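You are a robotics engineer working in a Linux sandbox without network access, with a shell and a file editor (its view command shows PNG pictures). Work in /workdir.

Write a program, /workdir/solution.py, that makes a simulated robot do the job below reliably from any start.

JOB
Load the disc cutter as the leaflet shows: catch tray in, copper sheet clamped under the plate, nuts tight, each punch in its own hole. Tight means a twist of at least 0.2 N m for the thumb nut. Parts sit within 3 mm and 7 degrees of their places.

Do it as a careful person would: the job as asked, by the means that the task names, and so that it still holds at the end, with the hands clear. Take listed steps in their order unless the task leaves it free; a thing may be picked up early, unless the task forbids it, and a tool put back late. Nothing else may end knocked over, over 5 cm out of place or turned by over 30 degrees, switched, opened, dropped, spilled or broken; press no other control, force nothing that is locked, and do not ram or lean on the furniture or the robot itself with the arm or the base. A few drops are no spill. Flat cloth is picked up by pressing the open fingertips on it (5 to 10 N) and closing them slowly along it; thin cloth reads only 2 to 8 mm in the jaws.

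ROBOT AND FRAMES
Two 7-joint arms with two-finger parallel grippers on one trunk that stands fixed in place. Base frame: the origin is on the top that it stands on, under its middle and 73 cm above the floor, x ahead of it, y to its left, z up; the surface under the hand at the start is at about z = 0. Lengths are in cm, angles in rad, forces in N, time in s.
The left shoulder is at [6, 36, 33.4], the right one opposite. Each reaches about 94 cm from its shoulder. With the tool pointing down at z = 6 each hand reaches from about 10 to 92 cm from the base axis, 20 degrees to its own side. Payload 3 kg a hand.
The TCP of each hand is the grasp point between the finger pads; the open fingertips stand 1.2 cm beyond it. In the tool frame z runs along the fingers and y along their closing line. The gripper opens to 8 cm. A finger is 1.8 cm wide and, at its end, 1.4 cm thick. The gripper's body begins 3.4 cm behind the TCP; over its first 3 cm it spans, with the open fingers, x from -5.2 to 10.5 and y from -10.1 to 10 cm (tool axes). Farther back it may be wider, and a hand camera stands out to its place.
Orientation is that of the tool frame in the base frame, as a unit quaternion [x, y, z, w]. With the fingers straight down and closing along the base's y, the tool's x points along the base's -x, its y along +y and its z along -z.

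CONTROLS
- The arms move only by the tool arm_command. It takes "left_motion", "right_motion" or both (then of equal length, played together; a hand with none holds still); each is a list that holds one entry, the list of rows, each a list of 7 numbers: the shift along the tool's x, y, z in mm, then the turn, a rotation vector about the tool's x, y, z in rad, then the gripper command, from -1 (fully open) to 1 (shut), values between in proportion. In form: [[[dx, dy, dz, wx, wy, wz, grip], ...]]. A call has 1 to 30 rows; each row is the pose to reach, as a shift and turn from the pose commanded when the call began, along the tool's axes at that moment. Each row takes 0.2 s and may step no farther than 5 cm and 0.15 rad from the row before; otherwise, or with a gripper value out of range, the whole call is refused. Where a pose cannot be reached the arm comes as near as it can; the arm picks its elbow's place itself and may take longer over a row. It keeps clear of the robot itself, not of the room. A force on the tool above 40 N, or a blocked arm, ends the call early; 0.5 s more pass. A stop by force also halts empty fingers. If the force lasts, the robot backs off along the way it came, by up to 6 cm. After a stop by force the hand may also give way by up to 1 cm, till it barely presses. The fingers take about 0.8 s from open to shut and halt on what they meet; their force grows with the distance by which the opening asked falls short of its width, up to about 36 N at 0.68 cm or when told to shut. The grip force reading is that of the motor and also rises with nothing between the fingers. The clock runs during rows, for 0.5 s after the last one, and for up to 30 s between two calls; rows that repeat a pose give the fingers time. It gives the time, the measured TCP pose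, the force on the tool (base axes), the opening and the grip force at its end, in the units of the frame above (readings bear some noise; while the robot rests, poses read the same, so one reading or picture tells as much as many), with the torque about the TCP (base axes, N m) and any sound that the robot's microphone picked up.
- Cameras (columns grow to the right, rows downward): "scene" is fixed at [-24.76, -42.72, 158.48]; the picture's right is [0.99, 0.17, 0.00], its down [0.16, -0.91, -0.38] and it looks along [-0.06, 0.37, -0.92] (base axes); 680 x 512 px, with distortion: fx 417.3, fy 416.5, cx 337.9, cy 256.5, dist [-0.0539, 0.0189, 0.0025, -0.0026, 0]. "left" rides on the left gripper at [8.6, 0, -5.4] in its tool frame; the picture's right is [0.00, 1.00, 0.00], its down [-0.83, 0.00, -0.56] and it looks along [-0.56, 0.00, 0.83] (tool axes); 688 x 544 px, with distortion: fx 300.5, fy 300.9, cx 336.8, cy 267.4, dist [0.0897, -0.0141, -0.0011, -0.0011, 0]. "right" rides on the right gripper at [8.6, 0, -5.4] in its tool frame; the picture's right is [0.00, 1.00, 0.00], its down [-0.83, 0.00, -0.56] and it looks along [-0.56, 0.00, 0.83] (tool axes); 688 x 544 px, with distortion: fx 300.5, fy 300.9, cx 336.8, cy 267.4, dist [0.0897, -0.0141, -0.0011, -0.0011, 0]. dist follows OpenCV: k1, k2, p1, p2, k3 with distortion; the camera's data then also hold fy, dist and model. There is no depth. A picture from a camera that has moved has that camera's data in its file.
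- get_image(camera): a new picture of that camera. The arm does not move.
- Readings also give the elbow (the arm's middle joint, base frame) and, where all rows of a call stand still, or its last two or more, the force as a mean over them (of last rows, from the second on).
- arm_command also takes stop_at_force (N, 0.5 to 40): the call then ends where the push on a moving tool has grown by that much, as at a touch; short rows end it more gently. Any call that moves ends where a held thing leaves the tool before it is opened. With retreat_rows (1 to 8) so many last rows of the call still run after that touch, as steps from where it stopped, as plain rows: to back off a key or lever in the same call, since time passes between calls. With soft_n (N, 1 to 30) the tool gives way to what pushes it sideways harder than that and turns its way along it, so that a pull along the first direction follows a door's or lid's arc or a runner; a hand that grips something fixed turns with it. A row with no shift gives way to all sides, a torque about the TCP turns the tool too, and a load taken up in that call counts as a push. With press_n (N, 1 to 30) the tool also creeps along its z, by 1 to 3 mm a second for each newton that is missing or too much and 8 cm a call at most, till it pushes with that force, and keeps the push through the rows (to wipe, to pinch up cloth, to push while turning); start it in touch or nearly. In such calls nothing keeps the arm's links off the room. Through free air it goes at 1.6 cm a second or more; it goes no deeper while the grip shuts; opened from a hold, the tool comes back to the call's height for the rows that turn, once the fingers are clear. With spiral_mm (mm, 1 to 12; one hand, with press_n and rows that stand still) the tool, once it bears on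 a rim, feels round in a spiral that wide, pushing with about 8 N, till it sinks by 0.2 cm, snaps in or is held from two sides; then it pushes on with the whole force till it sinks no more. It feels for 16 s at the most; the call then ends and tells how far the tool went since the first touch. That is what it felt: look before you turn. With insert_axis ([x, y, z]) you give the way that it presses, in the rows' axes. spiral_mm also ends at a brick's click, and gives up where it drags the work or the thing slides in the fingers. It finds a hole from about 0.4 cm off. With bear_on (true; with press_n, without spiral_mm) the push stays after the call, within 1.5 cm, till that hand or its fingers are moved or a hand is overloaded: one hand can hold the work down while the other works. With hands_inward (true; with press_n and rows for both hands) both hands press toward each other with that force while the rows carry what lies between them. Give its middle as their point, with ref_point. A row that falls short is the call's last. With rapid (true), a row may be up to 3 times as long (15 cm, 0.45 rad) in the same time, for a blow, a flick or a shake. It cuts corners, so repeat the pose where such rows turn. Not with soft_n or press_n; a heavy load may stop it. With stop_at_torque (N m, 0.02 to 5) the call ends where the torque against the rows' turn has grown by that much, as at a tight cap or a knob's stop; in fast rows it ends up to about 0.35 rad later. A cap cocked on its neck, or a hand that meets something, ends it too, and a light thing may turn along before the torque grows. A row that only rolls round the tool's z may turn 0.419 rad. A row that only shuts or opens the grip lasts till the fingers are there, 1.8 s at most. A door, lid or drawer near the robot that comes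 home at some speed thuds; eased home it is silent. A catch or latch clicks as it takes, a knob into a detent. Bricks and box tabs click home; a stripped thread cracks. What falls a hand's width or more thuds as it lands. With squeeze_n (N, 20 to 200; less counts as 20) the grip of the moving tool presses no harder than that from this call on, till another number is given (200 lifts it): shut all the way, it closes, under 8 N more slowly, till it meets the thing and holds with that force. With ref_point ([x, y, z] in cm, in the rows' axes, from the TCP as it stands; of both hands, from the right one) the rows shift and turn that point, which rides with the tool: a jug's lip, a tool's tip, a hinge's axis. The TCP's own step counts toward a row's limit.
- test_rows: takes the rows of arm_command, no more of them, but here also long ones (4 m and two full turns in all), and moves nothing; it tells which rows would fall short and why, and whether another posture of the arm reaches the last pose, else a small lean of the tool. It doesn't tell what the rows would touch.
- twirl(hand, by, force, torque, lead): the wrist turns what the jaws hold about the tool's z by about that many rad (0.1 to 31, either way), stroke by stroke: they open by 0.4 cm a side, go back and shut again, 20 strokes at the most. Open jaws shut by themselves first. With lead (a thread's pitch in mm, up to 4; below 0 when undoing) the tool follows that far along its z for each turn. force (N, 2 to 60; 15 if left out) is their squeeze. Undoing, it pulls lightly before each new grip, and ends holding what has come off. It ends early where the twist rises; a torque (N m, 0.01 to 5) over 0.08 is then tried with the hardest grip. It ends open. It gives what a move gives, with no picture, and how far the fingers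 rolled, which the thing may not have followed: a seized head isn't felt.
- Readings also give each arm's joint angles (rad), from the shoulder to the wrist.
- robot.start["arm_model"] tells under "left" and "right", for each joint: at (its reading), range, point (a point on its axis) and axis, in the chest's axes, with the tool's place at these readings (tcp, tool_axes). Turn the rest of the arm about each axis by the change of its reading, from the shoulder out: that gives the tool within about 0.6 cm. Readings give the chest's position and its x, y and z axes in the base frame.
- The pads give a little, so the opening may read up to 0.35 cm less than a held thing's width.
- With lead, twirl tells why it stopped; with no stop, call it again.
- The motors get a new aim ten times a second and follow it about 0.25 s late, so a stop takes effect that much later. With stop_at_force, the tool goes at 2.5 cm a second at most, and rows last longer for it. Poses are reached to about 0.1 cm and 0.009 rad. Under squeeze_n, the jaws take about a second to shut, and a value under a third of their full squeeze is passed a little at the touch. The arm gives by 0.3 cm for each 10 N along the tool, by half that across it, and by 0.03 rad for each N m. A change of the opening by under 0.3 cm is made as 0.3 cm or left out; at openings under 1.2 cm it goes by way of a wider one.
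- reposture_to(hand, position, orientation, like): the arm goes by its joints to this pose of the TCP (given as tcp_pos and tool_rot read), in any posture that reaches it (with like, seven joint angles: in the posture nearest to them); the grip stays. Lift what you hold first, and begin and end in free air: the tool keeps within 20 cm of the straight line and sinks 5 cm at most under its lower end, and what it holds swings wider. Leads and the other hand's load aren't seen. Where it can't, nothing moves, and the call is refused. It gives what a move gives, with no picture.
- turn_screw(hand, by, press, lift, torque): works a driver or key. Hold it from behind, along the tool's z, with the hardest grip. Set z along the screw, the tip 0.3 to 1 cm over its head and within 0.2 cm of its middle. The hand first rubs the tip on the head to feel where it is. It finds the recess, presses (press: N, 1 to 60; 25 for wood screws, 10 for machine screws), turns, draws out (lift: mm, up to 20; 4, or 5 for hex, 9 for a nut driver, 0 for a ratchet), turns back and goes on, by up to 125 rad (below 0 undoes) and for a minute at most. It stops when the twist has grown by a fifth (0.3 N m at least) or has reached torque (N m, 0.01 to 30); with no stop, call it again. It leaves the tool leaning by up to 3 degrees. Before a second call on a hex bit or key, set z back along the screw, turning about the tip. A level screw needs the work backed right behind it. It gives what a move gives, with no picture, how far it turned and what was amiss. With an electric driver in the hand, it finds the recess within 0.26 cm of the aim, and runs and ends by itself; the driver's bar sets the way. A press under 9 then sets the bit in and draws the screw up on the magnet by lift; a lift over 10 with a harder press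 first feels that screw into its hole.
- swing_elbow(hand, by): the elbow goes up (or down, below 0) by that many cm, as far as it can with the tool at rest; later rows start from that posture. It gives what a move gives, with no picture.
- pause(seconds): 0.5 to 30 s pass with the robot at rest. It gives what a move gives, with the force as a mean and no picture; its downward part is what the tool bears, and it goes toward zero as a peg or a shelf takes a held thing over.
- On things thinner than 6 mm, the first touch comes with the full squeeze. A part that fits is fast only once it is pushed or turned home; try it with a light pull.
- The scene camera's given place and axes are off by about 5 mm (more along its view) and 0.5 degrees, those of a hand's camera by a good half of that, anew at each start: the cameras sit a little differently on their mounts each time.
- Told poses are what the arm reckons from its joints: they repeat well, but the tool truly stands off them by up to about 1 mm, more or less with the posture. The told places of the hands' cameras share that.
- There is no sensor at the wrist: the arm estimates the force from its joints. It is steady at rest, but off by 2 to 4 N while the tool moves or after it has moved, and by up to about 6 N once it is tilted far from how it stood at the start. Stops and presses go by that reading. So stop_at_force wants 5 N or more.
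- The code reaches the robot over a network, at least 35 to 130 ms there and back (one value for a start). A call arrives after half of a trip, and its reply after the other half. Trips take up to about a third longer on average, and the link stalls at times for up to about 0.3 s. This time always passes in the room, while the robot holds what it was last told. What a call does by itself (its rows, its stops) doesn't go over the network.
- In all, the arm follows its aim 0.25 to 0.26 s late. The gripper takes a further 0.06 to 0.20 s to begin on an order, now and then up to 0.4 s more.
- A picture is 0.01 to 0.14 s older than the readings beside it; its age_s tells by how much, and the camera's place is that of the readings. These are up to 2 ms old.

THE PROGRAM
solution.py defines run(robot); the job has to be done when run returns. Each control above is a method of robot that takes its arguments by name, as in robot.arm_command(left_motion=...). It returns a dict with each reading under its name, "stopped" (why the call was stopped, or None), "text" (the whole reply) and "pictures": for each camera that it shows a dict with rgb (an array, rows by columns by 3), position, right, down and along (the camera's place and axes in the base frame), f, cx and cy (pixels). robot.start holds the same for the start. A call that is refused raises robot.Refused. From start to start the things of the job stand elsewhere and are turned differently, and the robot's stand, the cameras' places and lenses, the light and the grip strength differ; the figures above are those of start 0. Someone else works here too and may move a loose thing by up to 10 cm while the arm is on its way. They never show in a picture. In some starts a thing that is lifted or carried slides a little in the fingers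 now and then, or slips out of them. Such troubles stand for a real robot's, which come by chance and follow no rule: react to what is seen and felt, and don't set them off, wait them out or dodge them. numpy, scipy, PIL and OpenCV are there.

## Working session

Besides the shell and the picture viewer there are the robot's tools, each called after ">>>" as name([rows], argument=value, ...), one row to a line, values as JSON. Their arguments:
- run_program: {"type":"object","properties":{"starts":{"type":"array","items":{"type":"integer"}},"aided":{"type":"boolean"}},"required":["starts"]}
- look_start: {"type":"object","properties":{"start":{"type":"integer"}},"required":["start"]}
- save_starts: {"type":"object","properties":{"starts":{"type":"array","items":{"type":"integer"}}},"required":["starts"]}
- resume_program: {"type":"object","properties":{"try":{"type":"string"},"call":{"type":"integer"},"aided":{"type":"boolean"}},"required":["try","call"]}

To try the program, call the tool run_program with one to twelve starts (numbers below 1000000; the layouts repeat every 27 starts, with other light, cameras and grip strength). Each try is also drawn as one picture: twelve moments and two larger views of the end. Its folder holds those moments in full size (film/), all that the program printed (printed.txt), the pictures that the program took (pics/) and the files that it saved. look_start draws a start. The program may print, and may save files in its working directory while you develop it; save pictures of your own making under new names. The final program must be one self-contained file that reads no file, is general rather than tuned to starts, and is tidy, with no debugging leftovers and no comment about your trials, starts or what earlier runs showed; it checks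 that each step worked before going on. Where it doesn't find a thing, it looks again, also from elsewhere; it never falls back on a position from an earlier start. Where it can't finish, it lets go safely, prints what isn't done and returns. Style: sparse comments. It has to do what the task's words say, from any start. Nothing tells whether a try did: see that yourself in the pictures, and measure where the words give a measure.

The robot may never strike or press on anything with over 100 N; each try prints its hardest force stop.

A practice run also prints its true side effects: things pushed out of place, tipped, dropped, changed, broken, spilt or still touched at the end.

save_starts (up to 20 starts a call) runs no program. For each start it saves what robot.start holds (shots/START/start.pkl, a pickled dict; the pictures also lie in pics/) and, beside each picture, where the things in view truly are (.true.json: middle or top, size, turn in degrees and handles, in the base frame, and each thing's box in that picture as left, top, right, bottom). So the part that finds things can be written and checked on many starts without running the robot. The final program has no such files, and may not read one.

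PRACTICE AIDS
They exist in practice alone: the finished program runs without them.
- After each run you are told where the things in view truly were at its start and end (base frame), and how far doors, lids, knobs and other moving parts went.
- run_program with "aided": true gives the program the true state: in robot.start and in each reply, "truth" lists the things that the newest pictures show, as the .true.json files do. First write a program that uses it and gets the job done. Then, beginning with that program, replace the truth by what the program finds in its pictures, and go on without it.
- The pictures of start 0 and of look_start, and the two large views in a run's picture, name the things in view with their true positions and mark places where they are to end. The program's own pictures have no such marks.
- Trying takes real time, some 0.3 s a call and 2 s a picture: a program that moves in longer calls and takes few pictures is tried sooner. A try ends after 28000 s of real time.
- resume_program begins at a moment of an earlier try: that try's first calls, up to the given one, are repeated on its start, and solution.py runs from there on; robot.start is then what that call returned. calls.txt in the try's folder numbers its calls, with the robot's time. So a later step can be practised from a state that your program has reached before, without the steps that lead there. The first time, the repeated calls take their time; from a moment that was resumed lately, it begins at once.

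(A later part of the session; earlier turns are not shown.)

```bash
cd /workdir && cat src/d_fit.py src/e_find.py
```

```text
# ---------------------------------------------------------------- fitting shapes to pictures

def strokes(corners, step=0.3):
    """Samples along a closed line, each as a point and a second one just beyond it."""
    closed = np.concatenate([corners, corners[:1]])
    run = np.r_[0, np.cumsum(np.linalg.norm(np.diff(closed, axis=0), axis=1))]
    at = np.linspace(0, run[-1], max(14, round(run[-1] / step)), endpoint=False)[:, None] + [0.05, 0.06]
    return np.stack([np.interp(at, run, coordinate) for coordinate in closed.T], -1)


def circle(radius, z, y=0.0):
    angles = np.linspace(0, 2 * np.pi, 32, endpoint=False)
    return np.c_[radius * np.cos(angles), y + radius * np.sin(angles), np.full(32, z)]


def rectangle(x0, x1, y0, y1, z):
    return np.array([(x0, y0, z), (x1, y0, z), (x1, y1, z), (x0, y1, z)], float)


class Shape:
    """A thing's solids, the convex bodies whose outline shows in its tint, and the edges marked on it."""

    def __init__(self, blocks, bodies=(), marks=(), tint=None, step=0.3):
        self.blocks, self.tint = blocks, tint
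        self.bodies = [np.concatenate(body) for body in bodies]
        self.marks = np.concatenate([strokes(mark, step) for mark in marks] + [np.zeros((0, 2, 3))])
        self.points = np.concatenate([block.surface() for block in blocks])
        self.middle = (self.points.min(0) + self.points.max(0)) / 2

    def solids(self, T):
        return [block.placed(T) for block in self.blocks]

    def outline(self, T, view):
        camera = inverse(view.camera()) @ T

        def flat(points):
            local = apply(camera, points)
            return (view.focal * local[:, :2] / np.maximum(local[:, 2:], 0.5)).astype(np.float32)

        rims = [body[cv2.convexHull(flat(body), returnPoints=False)[:, 0]] for body in self.bodies]
        found = [np.zeros((0, 2, 3))]
        for rim in rims:
            edges = strokes(rim, 0.25)
            for other in (flat(other) for other in rims if other is not rim):
                edges = edges[[cv2.pointPolygonTest(other, p, True) < -1 for p in flat(edges[:, 0]).tolist()]]
            found.append(edges)
        return np.concatenate(found)

    def edges(self, T, view, others=()):
        """The samples of its edges that the view shows, in its own frame, and which lie on the outline."""
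        outline = self.outline(T, view)
        edges = np.concatenate([outline, self.marks])
        outer = np.arange(len(edges)) < len(outline)
        points = apply(T, edges[:, 0])
        seen = view.shows(view.project(points))
        raised = points + 0.1 * np.sign(edges[:, 0, 2:] - 0.5) * T[:3, 2]
        seen[~outer] &= ~hidden(raised[~outer], view.eye, self.solids(T))
        seen &= ~hidden(points, view.eye, others)
        return edges[seen], outer[seen]


def nearest_edges(view, edges, outer, tint, reach):
    """For each sample: the best edge within reach across it, the normal, its offset in pixels and its weight."""
    pixels = view.project(edges)
    along = unit(pixels[:, 1] - pixels[:, 0])
    normal = along[:, ::-1] * [1, -1]
    step = 0.5 if reach < 9 else 1.0
    offsets = np.arange(-reach - 2, reach + 2.01, step)
    line = pixels[:, :1] + offsets[:, None] * normal[:, None]
    profile = sum(sample(view.balanced, line + k * along[:, None]) for k in (-1, 0, 1)) / 3
    change = np.linalg.norm(np.gradient(profile, step, axis=1), axis=2) / np.sqrt(profile.mean(2) + 0.05)
    fitting = view.shows(line).astype(float)
    if tint:
        inside = sample(view.tint(tint), line - 2.5 * normal[:, None])
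        outside = sample(view.tint(tint), line + 2.5 * normal[:, None])
        fitting *= np.where(outer[:, None], 0.3 + 0.7 * ramp(inside - outside, -0.1, 0.4), 1)
    peak = (change >= np.roll(change, 1, 1)) & (change >= np.roll(change, -1, 1)) & (np.abs(offsets) <= reach)
    merit = peak * fitting * np.sqrt(change) * (1 - 0.5 * (offsets / reach) ** 2)
    best = np.clip(merit.argmax(1), 1, len(offsets) - 2)
    rows = np.arange(len(best))
    a, b, c = (change[rows, best + k] for k in (-1, 0, 1))
    offset = offsets[best] + step * np.clip(0.5 * (a - c) / np.minimum(a - 2 * b + c, -1e-6), -0.5, 0.5)
    weight = (peak * fitting)[rows, best] * ramp(b, 2 * view.noise, 5 * view.noise + 0.01)
    return pixels[:, 0] + offset[:, None] * normal, normal, offset, weight


def agreement(shape, T, views, others=()):
    """The share of the shape's visible edges that the pictures bear out, and how many samples are visible."""
    total, count = 0.0, 0
    for view in views:
        edges, outer = shape.edges(T, view, others)
        if len(edges) > 3:
            _, _, offset, weight = nearest_edges(view, apply(T, edges), outer, shape.tint, 2)
            total, count = total + (weight * np.exp(-(offset / 1.3) ** 2)).sum(), count + len(edges)
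    return total / max(count, 1), count


def fit(shape, T, views, spread, reaches=(6, 3, 2), others=(), frame=None, lens=None):
    """The pose near T whose edges match the views.

    spread gives the likely shift (cm) and turn (degrees) along the frame's axes, by default upright ones at the
    shape's middle. With a lens, the mount of its camera is corrected as well.
    """
    frame = pose(apply(T, shape.middle)) if frame is None else frame
    sigma = np.r_[spread[:3], np.radians(spread[3:]), [0.3] * 3 + [0.006] * 3 if lens else []]
    x = np.r_[np.zeros(6), lens.mount if lens else []]
    local = inverse(frame) @ T

    def posed(x):
        return frame @ twisted(x) @ local

    for reach in reaches:
        found = []
        for view in views:
            edges, outer = shape.edges(posed(x), view, others)
            if len(edges) > 3:
                nearness = np.clip(28 / np.linalg.norm(view.eye - frame[:3, 3]), 1, 1 + max(reach - 2, 0) / 4)
                found.append((view, edges[:, 0],
                              *nearest_edges(view, apply(posed(x), edges), outer, shape.tint, round(reach * nearness))))
        if not found:
            break

        def misses(x):
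            at, mount = posed(x), x[6:] if lens else None
            return np.concatenate([((view.project(apply(at, points), mount) - pixels) * normal).sum(1)
                                   for view, points, pixels, normal, _, _ in found])

        trust, miss = np.concatenate([f[-1] for f in found]), misses(x)
        slope = np.stack([(misses(x + 1e-3 * step) - miss) / 1e-3 for step in np.diag(sigma)], 1)
        change = np.zeros(len(x))
        for scale in np.linspace(reach, max(0.5, reach / 4), 6):
            weight = trust / (1 + ((miss + slope @ change) / scale) ** 2) / (4 * scale ** 2)
            change = -np.linalg.solve(slope.T * weight @ slope + np.eye(len(x)), slope.T * weight @ miss + x / sigma)
        x = x + change * sigma
        if lens:
            lens.mount = x[6:]
    return posed(x)


def hole_marks(z):
    return [circle(size / 2 + 0.015, z, y) for size, y in HOLE_Y.items()]


def cuboid(x0, x1, y0, y1, z0, z1, bevel=0.0):
    layers = [(z0, 1, 1), (z1, 1, 1), (z0 + bevel, 1, 0), (z0 + bevel, 0, 1), (z1 - bevel, 1, 0), (z1 - bevel, 0, 1)]
    return [rectangle(x0 + a * bevel, x1 - a * bevel, y0 + b * bevel, y1 - b * bevel, z)
            for z, a, b in layers[:6 if bevel else 2]]


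def punch_shape(size):
    r = size / 2
    body = [circle(r - 0.01, 0), circle(r - 0.01, PUNCH_LENGTH - 0.35), circle(r - 0.15, PUNCH_LENGTH)]
    return Shape([rod(pose(), r, 0, PUNCH_LENGTH)], [body], tint='black')


CUTTER = Shape(
    [block(-2.2, 2.2, -10, 10, 3.2, DIE_TOP), block(3.4, 4, -7, 7, BOARD_TOP, 3.2),
     block(-4, 4, 7, 10.4, BOARD_TOP, 3.2), block(-4, 4, -10.4, -7, BOARD_TOP, 3.2),
     rod(pose(STUD_Y * Y), 0.4, DIE_TOP, STUD_TOP), rod(pose(-STUD_Y * Y), 0.4, DIE_TOP, STUD_TOP)],
    [[circle(0.4, DIE_TOP, y), circle(0.4, STUD_TOP - 0.08, y), circle(0.32, STUD_TOP, y)] for y in (STUD_Y, -STUD_Y)],
    [rectangle(-2.2, 2.2, -10, 10, DIE_TOP), *hole_marks(DIE_TOP)])
BOARD = Shape([block(-10, 14, -28, 28, 0, BOARD_TOP)], [[rectangle(-10, 14, -28, 28, BOARD_TOP)]], tint='green')
RACKS = [block(8.2, 11.85, 13.2, 26.9, 0, 2.3), block(8.2, 11.85, -26.9, -13.2, 0, 2.3)]
BATTEN_TOP = (10.5, 0, 1.7)
BATTENS = [block(7.9, 13.1, y - 0.4, y + 0.4, 0, 1.7) for y in (-6.9, 6.9)]
BATTENS += [block(-6.2, -3.0, y - 0.4, y + 0.4, 0, 2.1) for y in (15, 25)]
CARD = pose((0, 0, 0.5), turn(Y, 30))
LEAFLET = Shape([Solid(CARD, (0, -21, 0), (14, 21, 30))], step=0.6,
                marks=[apply(CARD, rectangle(0, 30, -21, 21, 0)[:, ::-1])])
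TRAY = Shape([block(-3.3, 3.3, -6.6, 6.6, 0, 1.6), block(-6, -3.3, -0.8, 0.8, 0, 1.8)],
             [cuboid(-3.3, 3.3, -6.6, 6.6, 0, 1.6, 0.12), cuboid(-6, -3, -0.8, 0.8, 0, 1.8, 0.12)], tint='red')
SHEET = Shape([block(-2.7, 2.7, -7.5, 7.5, 0, 0.1)], [cuboid(-2.7, 2.7, -7.5, 7.5, 0, 0.1)], tint='copper')
PLATE = Shape([block(-2.1, 2.1, -10, 10, 0, 1.2)], [cuboid(-2.1, 2.1, -10, 10, 0, 1.2)],
              [rectangle(-2.1, 2.1, -10, 10, 1.2), *hole_marks(1.1), circle(0.42, 1.1, STUD_Y), circle(0.42, 1.1, -STUD_Y)])
NUT = Shape([rod(pose(), 1.3, 0.4, 1.5), rod(pose(), 0.73, 0, 0.4)],
            [[circle(1.22, 0.42), circle(1.3, 0.5), circle(1.3, 1.44), circle(1.24, 1.5)], [circle(0.73, 0), circle(0.73, 0.5)]],
            [circle(0.43, 1.5), circle(0.43, 0), circle(0.73, 0)], 'brass', 0.2)
PUNCHES = {size: punch_shape(size) for size in HOLE_Y}


# ---------------------------------------------------------------- finding things

LEVEL = (1.0, 1.0, 0.01, 0.03, 0.03, 3)
LOOSE = (1.0, 1.0, 0.5, 8, 8, 6)
HOMING = (9, 6, 4, 3, 2)
CORE = np.outer(np.linspace(0.6, 4.4, 8), Z)


class Chart:
    """A grid over the bench on which several views are laid over each other."""

    CELL = 0.25

    def __init__(self, frame, views, screens=()):
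        grid = np.meshgrid(np.arange(-34, 40, self.CELL), np.arange(-56, 52, self.CELL), 0, indexing='ij')
        self.frame, self.views, self.weights = frame, views, []
        self.points = apply(frame, np.stack(grid, -1)[:, :, 0]).astype(np.float32)
        coarse = self.points[2::4, 2::4] + 2 * Z
        for view in views:
            weight = ramp(np.linalg.norm(coarse - view.eye, axis=2), 75, 25)
            weight *= ~hidden(coarse.reshape(-1, 3), view.eye, screens).reshape(weight.shape)
            self.weights.append(np.kron(weight, np.ones((4, 4))).astype(np.float32))

    def blend(self, read, z):
        """The mean of what read(view, pixels) gives at a height, over the views that show each cell."""
        total, count = 0, 0.05
        for view, weight in zip(self.views, self.weights):
            pixels = view.project(self.points + np.multiply.outer(z, Z))
            weight = weight * cv2.erode(view.shows(pixels).astype(np.uint8), None)
            total, count = total + read(view, pixels) * weight, count + weight
        return np.array(total / count, np.float32, ndmin=3)

    def tinted(self, tint, z):
        return self.blend(lambda view, pixels: sample(view.tint(tint), pixels), z)

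    def lines(self, z):
        """The direction of edges, as the cosine and sine of twice the angle."""
        def read(view, pixels):
            dx, dy = np.gradient(np.log(sample(view.balanced, pixels) + 0.05), axis=(0, 1))
            power = (dx * dx + dy * dy).sum(2) + 1e-6
            return np.array([(dx * dx - dy * dy).sum(2), 2 * (dx * dy).sum(2)]) / power * ramp(power ** 0.5, 0.02, 0.14)

        return ndimage.gaussian_filter(self.blend(read, z), (0, 0.8, 0.8))

    def stamp(self, shape, T):
        """How the shape shows on the chart when its middle is over the centre cell."""
        half = math.ceil((np.linalg.norm(shape.points - shape.middle, axis=1).max() + 1.3) / self.CELL)
        if shape.tint:
            ticks = np.arange(-half, half + 1) * self.CELL
            cells = np.stack(np.meshgrid(ticks, ticks, 0, indexing='ij'), -1)[:, :, 0]
            distance = np.min([solid.distance(cells) for solid in shape.solids(T)], 0)
            inside, around = distance < 0, (distance > 0.5) & (distance < 1.2)
            return [inside / inside.sum() - 0.6 * around / around.sum()]
        marks = apply(T, shape.marks)[..., :2]
        marks = marks[np.abs(marks[:, 0]).max(1) < half * self.CELL]
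        along = unit(marks[:, 1] - marks[:, 0])
        cells = tuple((marks[:, 0] / self.CELL + half).round().astype(int).T)
        stamps = np.zeros((2, 2 * half + 1, 2 * half + 1))
        np.add.at(stamps[0], cells, (along[:, 1] ** 2 - along[:, 0] ** 2) / len(marks))
        np.add.at(stamps[1], cells, -2 * along[:, 0] * along[:, 1] / len(marks))
        return stamps

    def search(self, shape, evidence, attitudes, z, count, least=0.0):
        """Likely poses of the shape with its middle at height z, the best first."""
        poses = [pose(axes=axes) @ pose(-shape.middle) for axes in attitudes]
        best, which = np.full(self.points.shape[:2], -1.0), np.zeros(self.points.shape[:2], int)
        for i, T in enumerate(poses):
            score = sum(cv2.filter2D(layer, -1, stamp, borderType=cv2.BORDER_CONSTANT)
                        for layer, stamp in zip(evidence, self.stamp(shape, T)))
            which[score > best] = i
            best = np.maximum(best, score)
        cells = np.argwhere((best == ndimage.maximum_filter(best, 9)) & (best > least))
        cells = sorted(map(tuple, cells), key=lambda cell: -best[cell])[:count]
        z = np.broadcast_to(z, best.shape)
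        return [pose(self.points[cell] + z[cell] * Z, self.frame[:3, :3]) @ poses[which[cell]] for cell in cells]


def first(items):
    return items[0]


def headings(step, low=0, high=360, axes=np.eye(3)):
    return [turn(Z, angle) @ axes for angle in np.arange(low, high, step)]


def spun(shape, T, axes):
    """The pose with the shape turned about its middle, in its own axes."""
    return T @ pose(shape.middle, axes) @ pose(-shape.middle)


def best_fit(shape, poses, views, spread=LOOSE, others=(), reaches=HOMING):
    """The agreement and pose of the best of the fits that begin at these poses."""
    fits = [fit(shape, T, views, spread, reaches, others) for T in poses]
    return max(((agreement(shape, T, views, others)[0], T) for T in fits), key=first, default=(0, None))


def nearest_views(views, point, count=6):
    seeing = [view for view in views if view.shows(view.project(point[None]))[0]]
    return sorted(seeing, key=lambda view: np.linalg.norm(view.eye - point))[:count]


def filling(T, views, others):
    """How black the pictures are along a punch's axis; few views count for less."""
    points, total, count = apply(T, CORE), 0.0, 0.7
    for view in views:
        pixels = view.project(points)
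        side_on = np.linalg.norm(np.cross(unit(view.eye - points[4]), T[:3, 2]))
        seen = (view.shows(pixels) & ~hidden(points, view.eye, others)) * ramp(side_on, 0.25, 0.6)
        dark = np.max([sample(view.tint('black'), pixels + shift) for shift in ((3, 0), (-3, 0), (0, 3), (0, -3))], 0)
        total, count = total + (dark * seen).mean(), count + seen.mean()
< truncated lines 293-307 >
...t(points)
            if height > 6 and view.shows(pixels[inner]).all():
                seen = ~hidden(points[inner], view.eye, others)
                bright = np.log(sample(view.balanced, pixels).mean(2) + 0.08)
                strokes_ = cv2.morphologyEx(bright, cv2.MORPH_TOPHAT, np.ones((9, 9), np.uint8))[inner]
                share = ramp(height, 6, 16) * ramp(seen.mean(), 0.3, 0.8)
                evidence += sign * share * (2 * ramp(np.percentile(strokes_, 90), 0.08, 0.3) - 1)
                weight += share
    return evidence / weight


class Part:
    def __init__(self, name, shape, size=None):
        self.name, self.shape, self.size = name, shape, size
        self.T, self.home, self.score, self.twist = None, None, 0.0, 0.0
        self.tried = self.done = False

    @property
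    def middle(self):
        return apply(self.T, self.shape.middle)

    def solids(self):
        return [] if self.T is None else self.shape.solids(self.T)


class Bench:
    """Where everything is."""

    def __init__(self, trunk):
        self.trunk, self.board, self.leaflet, self.cloth = trunk, None, None, []
        self.cutter, self.tray = Part('cutter base', CUTTER), Part('catch tray', TRAY)
        self.sheet, self.plate = Part('copper sheet', SHEET), Part('guide plate', PLATE)
        self.nuts = [Part('thumb nut', NUT), Part('thumb nut', NUT)]
        self.punches = [Part(f'{size * 10:.0f} mm punch', shape, size) for size, shape in PUNCHES.items()]
        self.parts = [self.tray, self.sheet, self.plate, *self.nuts, *self.punches]

    def room(self):
        if self.board is None:
            return [block(-90, 120, 56, 90, 0, 150), block(44, 120, -90, 90, 0, 27), block(0, 44, -90, 90, 0, 11)]
        leaflet = self.board @ pose((15, 0, 0)) if self.leaflet is None else self.leaflet
        walls = [block(-90, 90, 52.3, 90, 0, 150), block(40.5, 90, -90, 90, 0, 150)]
        return [wall.placed(self.board) for wall in walls] + LEAFLET.solids(leaflet) + self.cloth

    def supports(self):
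        fixed = [] if self.board is None else [solid.placed(self.board) for solid in BOARD.blocks + RACKS + BATTENS]
        return [block(-20, 120, -90, 90, -10, 0)] + fixed

    def things(self, *without):
        return [solid for part in [self.cutter] + self.parts if part not in without for solid in part.solids()]

    def screens(self, *without):
        return self.things(*without) + self.supports()[1:] + self.room()[2:3]

    def ground(self, points, *without):
        """The height of what a thing would rest on at these places."""
        height = np.zeros(points.shape[:-1])
        for solid in self.supports()[1:] + self.things(self.tray, *self.nuts, *self.punches, *without):
            if not solid.round:
                level = np.concatenate([points[..., :2], np.full_like(points[..., :1], solid.T[2, 3])], -1)
                height = np.where(solid.distance(level) < 0, np.maximum(height, solid.T[2, 3] + solid.half[2]), height)
        return height

    def levelled(self, part, T):
        """The nearest pose in which the part lies or stands flat on what is under it."""
        shape, quarter = part.shape, round(tilt_of(T) / 90)
        flat = T[:3, 2] * [1, 1, 0] if quarter == 1 else (1 - quarter) * Z
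        level = pose(apply(T, shape.middle), swing_onto(T[:3, 2], flat) @ T[:3, :3]) @ pose(-shape.middle)
        rest = self.ground(apply(level, shape.points), part).max()
        if part.size and quarter != 1:
            rest = SHEET_TOP if rest > DIE_TOP else min(self.ground(level[None, :3, 3], part)[0], BOARD_TOP)
        return moved(level, (rest - apply(level, np.concatenate(shape.bodies))[:, 2].min()) * Z)

    def settled(self, part, T, views):
        """The pose made exactly level, unless the views show that the part leans."""
        shape, others = part.shape, self.screens(part)
        level = fit(shape, self.levelled(part, T), views, LEVEL, (4, 3, 2), others)
        even = np.ptp(self.ground(apply(level, 1.3 * (shape.points - shape.middle) + shape.middle), part)) < 0.05
        allowance = 0.25 if even or part.size and abs(T[2, 2]) > 0.7 else 0.04
        return level if agreement(shape, level, views, others)[0] > agreement(shape, T, views, others)[0] - allowance else T

    def find_board(self, views):
        chart = Chart(pose((30, 6, 0)), views)
        poses = chart.search(BOARD, chart.tinted('green', BOARD_TOP), headings(4, -24, 25), BOARD.middle[2], 2, 0.2)
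        score, T = best_fit(BOARD, poses, views, LEVEL, reaches=(14, 9, 5, 3))
        self.board = T if score > 0.2 else None
        return score > 0.2

    def seats(self, part):
        """Where the part belongs."""
        if part.shape is NUT:
            studs = [self.cutter.T @ pose((0, y, PLATE_TOP)) for y in (STUD_Y, -STUD_Y)]
            others = [nut for nut in self.nuts if nut.done and nut is not part]
            return [T for T in studs if all(apart(T, nut.T)[0] > 3 for nut in others)]
        height = {TRAY: SLOT_FLOOR, SHEET: DIE_TOP}.get(part.shape, SHEET_TOP)
        return [self.cutter.T @ pose((0, HOLE_Y.get(part.size, 0), height))]

    def move_cutter(self, T):
        for part in self.parts:
            if part.done:
                part.T = T @ inverse(self.cutter.T) @ part.T
        self.cutter.T = T

    def face(self):
        """What shows best where the cutter is, and its pose in the cutter's frame."""
        return (self.plate, pose(SHEET_TOP * Z)) if self.plate.done else (self.cutter, pose())

    def track_cutter(self, views, spread=(0.5, 0.5, 0.12, 0.1, 0.1, 2)):
        """Correct the cutter's pose; False if the views show that it isn't there."""
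        face, offset = self.face()
        others, known = self.screens(face), self.cutter.T @ offset
        T = fit(face.shape, known, views, np.minimum(spread, (0.12, 0.12, 0.08, 1, 1, 0.4)), (4, 3, 2), others)
        score, count = agreement(face.shape, T, views, others)
        far_score, far = best_fit(face.shape, [known], views, spread, others)
        if far_score > score + 0.05:
            score, T = far_score, far
        if count > 50 and score > 0.4:
            self.move_cutter(T @ inverse(offset))
        return count < 110 or score > 0.4

    def find_cutter(self, views):
        if self.cutter.T is not None and self.track_cutter(views, LEVEL):
            return True
        (face, offset), chart = self.face(), Chart(self.board, views, self.trunk)
        top = PLATE_TOP if self.plate.done else DIE_TOP
        poses = chart.search(face.shape, chart.lines(top), headings(3, -45, 46), apply(offset, face.shape.middle)[2], 3)
        score, T = best_fit(face.shape, poses, views, LEVEL)
        if score > 0.3:
            self.move_cutter(T @ inverse(offset))
        return score > 0.3

    def find_surroundings(self, views):
        chart = Chart(self.board, views, self.trunk)
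        lower_edge = Shape([block(-0.1, 0.1, -21, 21, 0, 0.1)], marks=[rectangle(0, 0.01, -21, 21, 0)])
        lines = chart.lines(0.5) * (apply(inverse(self.board), chart.points)[..., 0] > 14.6)
        poses = chart.search(lower_edge, lines, headings(1.5, -15, 16), 0.05, 3)
        poses = [T @ pose((x, y, 0)) for T in poses for x in (-0.7, 0) for y in (-1.5, 0, 1.5)]
        score, T = best_fit(LEAFLET, poses, views[:8], LEVEL, self.trunk, (6, 4, 2))
        self.leaflet = T if score > 0.3 else None
        blue = cv2.morphologyEx(np.uint8(chart.tinted('blue', 1.0)[0] > 0.5), cv2.MORPH_OPEN, np.ones((7, 7)))
        blue = chart.points[(blue > 0) & (chart.points @ self.board[:3, 1] - self.board[:3, 3] @ self.board[:3, 1] < -26)]
        heaps = (((0, 0, 0), 2.5), ((2.5, 2.5, 0), 4.5)) if len(blue) > 1500 else ()
        self.cloth = [Solid(pose(), blue.min(0) + inset, blue.max(0) - inset + top * Z) for inset, top in heaps]

    def find_large(self, chart, part, heights):
        shape, poses = part.shape, []
        for z in heights:
            evidence = chart.tinted(shape.tint, z) if shape.tint else chart.lines(z)
            middle = z - (shape.middle[2] if shape is PLATE else 0)
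            poses += chart.search(shape, evidence, headings(5, 0, 180 if shape is SHEET else 360), middle, 2, 0.08)
        if shape is PLATE:
            poses += [spun(shape, T, turn(Z, 180)) for T in poses]
        others = self.screens(part)
        poses = [T for T in poses if gap(apply(T, shape.middle[None]), self.things(part)) > -0.2]
        score, T = best_fit(shape, poses, chart.views, others=others, reaches=(9, 5, 3))
        if score > 0.35:
            views = nearest_views(chart.views, apply(T, shape.middle))
            part.T, part.score = self.settled(part, fit(shape, T, views, LOOSE, others=others), views), score

    def is_free(self, point):
        local = apply(inverse(self.board), point)
        return abs(local[1]) < 50 and local[0] < 38 and gap(point[None], self.things(self.tray) + self.trunk + self.room()[:3]) > 0.2

    def could_rest(self, part, T):
        points = apply(T, part.shape.points)
        clear = gap(points, self.things(self.tray, part) + self.room()[:3] + self.trunk) > -0.35
        return clear and (points[:, 2] - self.ground(points, part)).min() < 0.8

    def find_nuts(self, chart):
        z = self.ground(chart.points) + 0.9
        brass = chart.tinted('brass', z) * (np.abs(z - 3.2) > 0.01)
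        found = []
        for T in chart.search(NUT, brass, [np.eye(3)], z, 6, 0.25):
            middle = apply(T, NUT.middle)
            views = nearest_views(chart.views, middle, 4)
            if self.is_free(middle):
                tilts = [np.eye(3), turn(X, 180)] + headings(90, axes=turn(Y, 45)) + headings(45, axes=turn(Y, 90))
                poses = [spun(NUT, T, axes) for axes in tilts]
                _, T = best_fit(NUT, poses, views, (1, 1, 0.5, 20, 20, 20), self.screens(), (5, 3, 2))
                flipped = T @ pose(1.94 * Z, turn(X, 180))
                found.append((*best_fit(NUT, [T, flipped], views, LOOSE, self.screens(), (4, 3, 2)), views))
        found.sort(key=first, reverse=True)
        for part in (nut for nut in self.nuts if nut.T is None):
            found = [nut for nut in found if nut[0] > 0.4 and self.is_free(apply(nut[1], NUT.middle))]
            if found:
                part.T, part.score = self.settled(part, *found[0][1:]), found[0][0]

    def find_punches(self, chart):
        usual, others = PUNCHES[1.4], self.screens()
        ground = self.ground(chart.points)
        standing = np.min([chart.tinted('black', z) for z in (2.6, 3.5, 4.4)], 0)
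        poses = chart.search(PUNCHES[1.0], standing, [np.eye(3)], np.minimum(ground, BOARD_TOP) + 2.6, 12, 0.12)
        lying = chart.tinted('black', ground + 0.8)
        poses += chart.search(usual, lying, headings(15, 0, 180, turn(Y, 90)), ground + 0.8, 10, 0.25)
        missing = [part for part in self.punches if part.T is None]
        found = []
        for T in poses:
            views = nearest_views(chart.views, apply(T, usual.middle), 5)
            spread = (1, 1, 0.2, 1, 1, 1) if tilt_of(T) < 45 else (1, 1, 0.4, 8, 8, 10)
            if self.is_free(apply(T, usual.middle)):
                _, better = max((best_fit(PUNCHES[size], [T], views, spread, others, (7, 5)) for size in (1.2, 1.9)), key=first)
                if filling(better, chart.views, others) > 0.3:
                    fits = [best_fit(part.shape, [T, better], views, spread, others, (5, 4, 3)) for part in missing]
                    fits = [(score * self.could_rest(part, T), T) for (score, T), part in zip(fits, missing)]
                    score, T = max(fits, key=first)
                    found.append((score * filling(T, chart.views, others), T, fits, views))
        kept = []
        for punch in sorted(found, key=first, reverse=True):
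            taken = [solid for other in kept for solid in usual.solids(other[1])]
            if punch[0] > 0.25 and len(kept) < len(missing) and gap(apply(punch[1], CORE), taken) > 0.2:
                kept.append(punch)
        scores = np.array([[score for score, _ in punch[2]] for punch in kept]).reshape(len(kept), len(missing))
        for i, k in zip(*linear_sum_assignment(-scores)):
            part, T, views = missing[k], kept[i][2][k][1], kept[i][3]
            outward = (apply(T, usual.middle) - self.board[:3, 3]) @ T[:3, 2]
            if tilt_of(T) > 45 and number_seen(part.size, T, chart.views, others) + 0.15 * np.sign(outward) < 0:
                T = spun(part.shape, T, turn(X, 180))
            part.T, part.score = self.settled(part, T, views), kept[i][0]

    def find_parts(self, views):
        """Look for every part whose place is not known."""
        chart = Chart(self.board, views, self.trunk + self.room()[2:3])
        for part, heights in ((self.tray, [1.7]), (self.sheet, [0.5, 2.2, SHEET_TOP]), (self.plate, [1.4, 2.1, 2.9, PLATE_TOP])):
            if part.T is None:
                self.find_large(chart, part, heights)
        if any(part.T is None for part in self.nuts):
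            self.find_nuts(chart)
        if any(part.T is None for part in self.punches):
            self.find_punches(chart)

    def track(self, part, views):
        """Correct the pose of a part that lies about; False if the views don't show it there."""
        level = min(tilt_of(part.T), abs(tilt_of(part.T) - 90)) < 0.8
        spread = (0.6, 0.6, 0.1, 0.3, 0.3, 4) if level else (0.5, 0.5, 0.2, 4, 4, 5)
        others = self.screens(part)
        part.T = fit(part.shape, part.T, views, spread, HOMING[2 * (len(views) > 1):], others)
        part.score = agreement(part.shape, part.T, views[-1:], others)[0]
        return part.score > 0.4

    def check_seat(self, part, views):
        """Whether the views show the part in its seat. A nut may stand anywhere on its stud."""
        seat = min(self.seats(part), key=lambda T: apart(T, part.T)[0])
        others, round_ = self.screens(part), part.shape not in (TRAY, SHEET, PLATE)
        spread = (0.05, 0.05, 0.7, 2, 2, 1) if round_ else (0.4, 0.4, 0.05 + 0.5 * (part is self.plate), 0.5, 0.5, 3)
        poses = [part.T] + [moved(seat, z * Z) for z in ((0, 0.6, 1.2) if round_ else ())]
        part.score, part.T = best_fit(part.shape, poses, views, spread, others, (6, 4, 3, 2))
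        x, y, z = (inverse(seat) @ part.T)[:3, 3]
        turned = 0 if round_ else abs((heading(part.T) - heading(seat) + 90) % 180 - 90)
        return (part.score > 0.35 and math.hypot(x, y) < (0.6 if part is self.plate else 0.22) and max(turned, tilt_of(part.T)) < 4
                and -0.35 < z < (1.25 if part.shape is NUT else 0.28))

    def take_as_seated(self, part, views):
        """Count the part as done if it is in its seat. The plate can lie so low only with the studs in its holes."""
        seated = self.check_seat(part, views)
        if seated and part is self.plate:
            self.move_cutter(upright(part.T) @ pose((self.cutter.T[2, 3] - part.T[2, 3]) * Z))
        part.done = seated
        return seated
```

```bash
cd /workdir && cat src/f_drive.py src/g_plan.py
```

```text
# ---------------------------------------------------------------- driving an arm

class Link:
    """The robot and its latest readings."""

    def __init__(self, robot):
        self.robot, self.reading = robot, robot.start

    def call(self, name, **arguments):
        reply = getattr(self.robot, name)(**arguments)
        if 'time_s' in reply:
            self.reading = reply
        if 'left the tool' in (reply.get('stopped') or ''):
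            raise Trouble('a part slipped out of the fingers')
        return reply


class Arm:
    def __init__(self, link, name):
        start = link.robot.start
        self.link, self.name = link, name
        self.chain = Chain(start['arm_model'][name], pose(start['chest position'], np.array(start['chest axes']).T))
        self.side = np.sign(self.chain.shoulder[1])
        self.lens, self.other = Lens(), None
        self.opening, self.load = 8.0, NOTHING

    def read(self, what):
        return np.array(self.link.reading[f'{self.name}_{what}'], float)

    @property
    def tool(self):
        return pose(self.read('tcp_pos'), Rotation.from_quat(self.read('tool_rot')).as_matrix())

    @property
    def joints(self):
        return self.read('joint angles')

    @property
    def width(self):
        return float(self.read('width'))

    def rows(self, goals, pace):
        """Rows that lead through the goals in straight lines, pace cm to a row."""
        here, last, rows = inverse(self.tool), np.eye(4), []
        for goal in goals:
            goal = here @ goal
            shift, twist = goal[:3, 3] - last[:3, 3], rotvec(last[:3, :3].T @ goal[:3, :3])
            count = max(1, math.ceil(np.linalg.norm(shift) / pace), math.ceil(np.linalg.norm(twist) / 0.1))
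            for part in np.arange(1, count + 1) / count:
                axes = last[:3, :3] @ Rotation.from_rotvec(part * twist).as_matrix()
                rows.append([*(10 * (last[:3, 3] + part * shift)).tolist(), *rotvec(axes).tolist(), 1 - self.opening / 4])
            last = goal
        return rows

    def command(self, rows, **options):
        return self.link.call('arm_command', **{self.name + '_motion': [rows]}, **options)

    def move(self, *goals, pace=2.5, rest=0, **options):
        """Straight moves; returns why they were stopped, or None."""
        rows = self.rows(goals, pace)
        while len(rows) + rest > 30:
            pace *= 1.3
            rows = self.rows(goals, pace)
        return self.command(rows + rows[-1:] * rest, **options)['stopped']

    def wait(self, count=1, **options):
        return self.command([[0, 0, 0, 0, 0, 0, 1 - self.opening / 4]] * count, **options)['stopped']

    def ease(self, *goals, pace=0.5, force=8):
        """Straight moves that end at a touch; True if the tool got there."""
        stopped = self.move(*goals, pace=pace, rest=1, stop_at_force=force)
        if stopped and np.linalg.norm(self.read('contact_force')) < 0.4 * force and len(goals) == 1:
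            self.move(*goals, pace=min(pace, 0.2), rest=1, stop_at_force=force)
        distance, angle = apart(self.tool, goals[-1])
        return distance < 0.3 and angle < 2

    def jaws(self, opening, **options):
        if opening != self.opening:
            self.opening = float(opening)
            self.wait(2, **options)

    def reaches(self, *goals):
        reply = self.link.call('test_rows', **{self.name + '_motion': [self.rows(goals, 3.0)[:30]]})
        return 'fall short' not in reply['text']

    def swing(self, q):
        """Go by the joints to a posture; False where the robot refuses."""
        goal = self.chain.forward(q[None])[0][0]
        try:
            reply = self.link.call('reposture_to', hand=self.name, position=goal[:3, 3].tolist(), like=q.tolist(),
                                   orientation=Rotation.from_matrix(goal[:3, :3]).as_quat().tolist())
        except self.link.robot.Refused:
            return False
        if reply['stopped']:
            raise Trouble(f'the {self.name} arm was stopped on its way: {reply["stopped"]}')
        return True

    def look(self):
        self.wait()
        picture = self.link.call('get_image', camera=self.name)['pictures'][self.name]
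        return View(picture, self.lens, self.tool, self.width)



# ---------------------------------------------------------------- ways for an arm

REST = np.array([0.45, -0.25, -0.4, 1.6, -0.1, 2.1, -0.5])
TWISTS = (0.3, 0.0, 0.7, 1.1, -0.4)


def trunk_of(arms):
    """The pole between the arms, and their feet."""
    solids = [rod(pose(), 5, 0, 7.5), rod(pose((-4, 0, 0)), 3, 0, 110)]
    for arm in arms:
        T = pose(arm.chain.shoulder * [1, 1, 0])
        solids += [rod(T, 8, 0, 28), Solid(T, (-16, -9.5, 0), (3.5, 9.5, 5))]
    return solids


def room_beside(tools, width, solids):
    """Room between the hand at these poses and the solids, beyond what must be kept."""
    return np.minimum(gap(carried(tools, HAND_BODY), solids, most=2) - 0.3,
                      gap(carried(tools, finger_points(width)), solids, most=2) - 0.12)


class Planner:
    """Finds postures and ways for one arm among the solids on the bench, with the other arm standing still."""

    def __init__(self, arm, other, other_joints, bench, without=()):
        self.arm, self.chain = arm, arm.chain
        self.room, self.things, self.supports = bench.room(), bench.things(*without), bench.supports()
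        self.trunk = bench.trunk[:2] + [foot.grown(1.4) for foot in bench.trunk[2:]]
        tool, centres = other.chain.spheres(other_joints[None])
        _, points, axes = other.chain.forward(other_joints[None])
        self.other = [rod(pose(c), r - 0.8, 0.8 - r, r - 0.8) for c, r in zip(centres[0], Chain.RADII)]
        self.other += [Solid(tool[0], (-5.3, -10.4, -12), (11.3, 10.4, FINGERTIP)),
                       rod(pose(points[0, 1], swing_onto(Z, axes[0, 1])), 7, -12, 12)]

    def link_room(self, q):
        _, centres = self.chain.spheres(q)
        return np.minimum.reduce([gap(centres, self.room, Chain.RADII) - 2.0,
                                  gap(centres, self.things + self.supports, Chain.RADII) - 0.5,
                                  gap(centres[:, 4:], self.trunk + self.other, Chain.RADII[4:]) - 1.2,
                                  gap(centres[:, :4], self.trunk[:2] + self.other, Chain.RADII[:4]) - 2.0])

    def hand_room(self, tools, width):
        """Room around the hand, beyond what must be kept; negative where it would touch."""
        body, fingers = carried(tools, HAND_BODY), carried(tools, finger_points(width))
        room = np.minimum.reduce([room_beside(tools, width, self.things), gap(body, self.supports + self.room, most=2) - 0.3,
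                                  gap(fingers, self.room + self.trunk, most=2) - 0.4,
                                  gap(body[:, ::2], self.trunk + self.other, most=2) - 0.3])
        floor = gap(fingers, self.supports, most=0.2) - 0.1
        return np.where(floor < 0, np.minimum(room, floor), room)

    def postures(self, paths):
        """For paths (n, k, 4, 4) of tool poses, the best posture at each first pose and its worth (< 0: none)."""
        count = len(paths)
        best, worth = np.zeros((count, 7)), np.full(count, -1.0)
        for twist in TWISTS:
            todo = np.flatnonzero(worth < 0.8)
            if not len(todo):
                break
            start, room = self.chain.solve(paths[todo, 0], self.chain.guess(paths[todo, 0], twist), True)
            q, value = start, np.ones(len(todo))
            for k in range(paths.shape[1]):
                if k:
                    q, room = self.chain.solve(paths[todo, k], q, rounds=5)
                value = np.minimum.reduce([value, (room - 0.07) / 0.3, self.link_room(q) / 2.5])
            better = value > worth[todo] + 0.05 * (worth[todo] > 0)
            best[todo[better]], worth[todo[better]] = start[better], value[better]
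        return best, worth

    def leg_is_clear(self, a, b):
        """Whether the straight way between two postures keeps its distance, or at least that of its ends."""
        q = np.linspace(a, b, max(5, math.ceil(np.abs(b - a).max() / 0.05)))
        links = self.link_room(q)
        if links.min() < min(-0.3, links[0] - 0.1):
            return False
        tools = self.chain.forward(q)[0]
        points = carried(tools, np.concatenate([hand_points(self.arm.width)[::2], self.arm.load]))
        away = np.linalg.norm(tools[:, None, :3, 3] - tools[[0, -1], :3, 3], axis=2)
        for solids, kept in ((self.things + self.supports + self.room, 2.0), (self.trunk + self.other, 1.5)):
            room = gap(points, solids)
            if (room < np.minimum((np.minimum(room[[0, -1]], 1.0) - 0.1 + 0.2 * away).min(1), kept)).any():
                return False
        return points[..., 2].min() > -0.5

    def stopovers(self, q):
        """Postures above the given one, and toward the open middle of the bench."""
        tool = self.chain.forward(q[None])[0][0]
        outward = unit((tool[:3, 3] - self.chain.shoulder) * [1, 1, 0])
        inward = unit(np.array([30, 0, 0]) - tool[:3, 3] * [1, 1, 0])
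        shifts = [6 * Z, 12 * Z, 8 * Z + 7 * inward, 8 * Z + 6 * outward, 20 * Z + 8 * inward, 10 * Z + 16 * inward]
        found, room = self.chain.solve(np.array([moved(tool, s) for s in shifts]), np.tile(q, (len(shifts), 1)))
        return list(found[room > 0.06])

    def hubs(self, *ends):
        """Postures in free air, with the wrist rolled as at the ends."""
        side = self.arm.side
        places = ((34, 4, 26), (40, 22, 36), (26, -6, 24), (36, -12, 36), (44, 38, 42))
        tools = np.array([pose((x, side * y, z), tool_axes(-side * 70)) for x, y, z in places])
        found, room = self.chain.solve(tools, self.chain.guess(tools, 0.3), True)
        return [np.r_[q[:6], end[6]] for q in found[room > 0] for end in ends]

    def way(self, goal, refused):
        """The shortest clear way to a posture as a list of postures, or None."""
        start = self.arm.joints
        nodes = np.array([start, goal, *self.stopovers(start), *self.stopovers(goal), *self.hubs(start, goal)])
        length = np.abs(nodes[:, None] - nodes).max(2) + 0.6
        for leg in refused:
            length[np.ix_(*(np.abs(nodes - q).max(1) < 0.1 for q in leg))] = 0
        clear = set()
        while True:
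            before, path = dijkstra(length, indices=0, return_predecessors=True)[1], [1]
            if before[1] < 0:
                return None
            while path[0]:
                path.insert(0, before[path[0]])
            for leg in zip(path, path[1:]):
                if leg not in clear and not self.leg_is_clear(*nodes[list(leg)]):
                    length[leg] = 0
                    break
                clear.add(leg)
            else:
                return nodes[path[1:]]

    def travel(self, goal):
        """Take the arm to a posture; False if there is no way."""
        refused = []
        while len(refused) < 5:
            way = self.way(goal, refused)
            if way is None:
                break
            for q in way:
                here = self.arm.joints
                if np.abs(q - here).max() > 0.01 and not self.arm.swing(q):
                    refused.append((here, q))
                    break
            else:
                return True
        return False

    def lookouts(self, tools):
        """Postures for those of the tool poses that can be reached with room to spare."""
        tools = np.array(tools)
        postures, worth = self.postures(tools[:, None])
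        return list(postures[(worth > 0) & (self.hand_room(tools, 8) > 0.8)])
```

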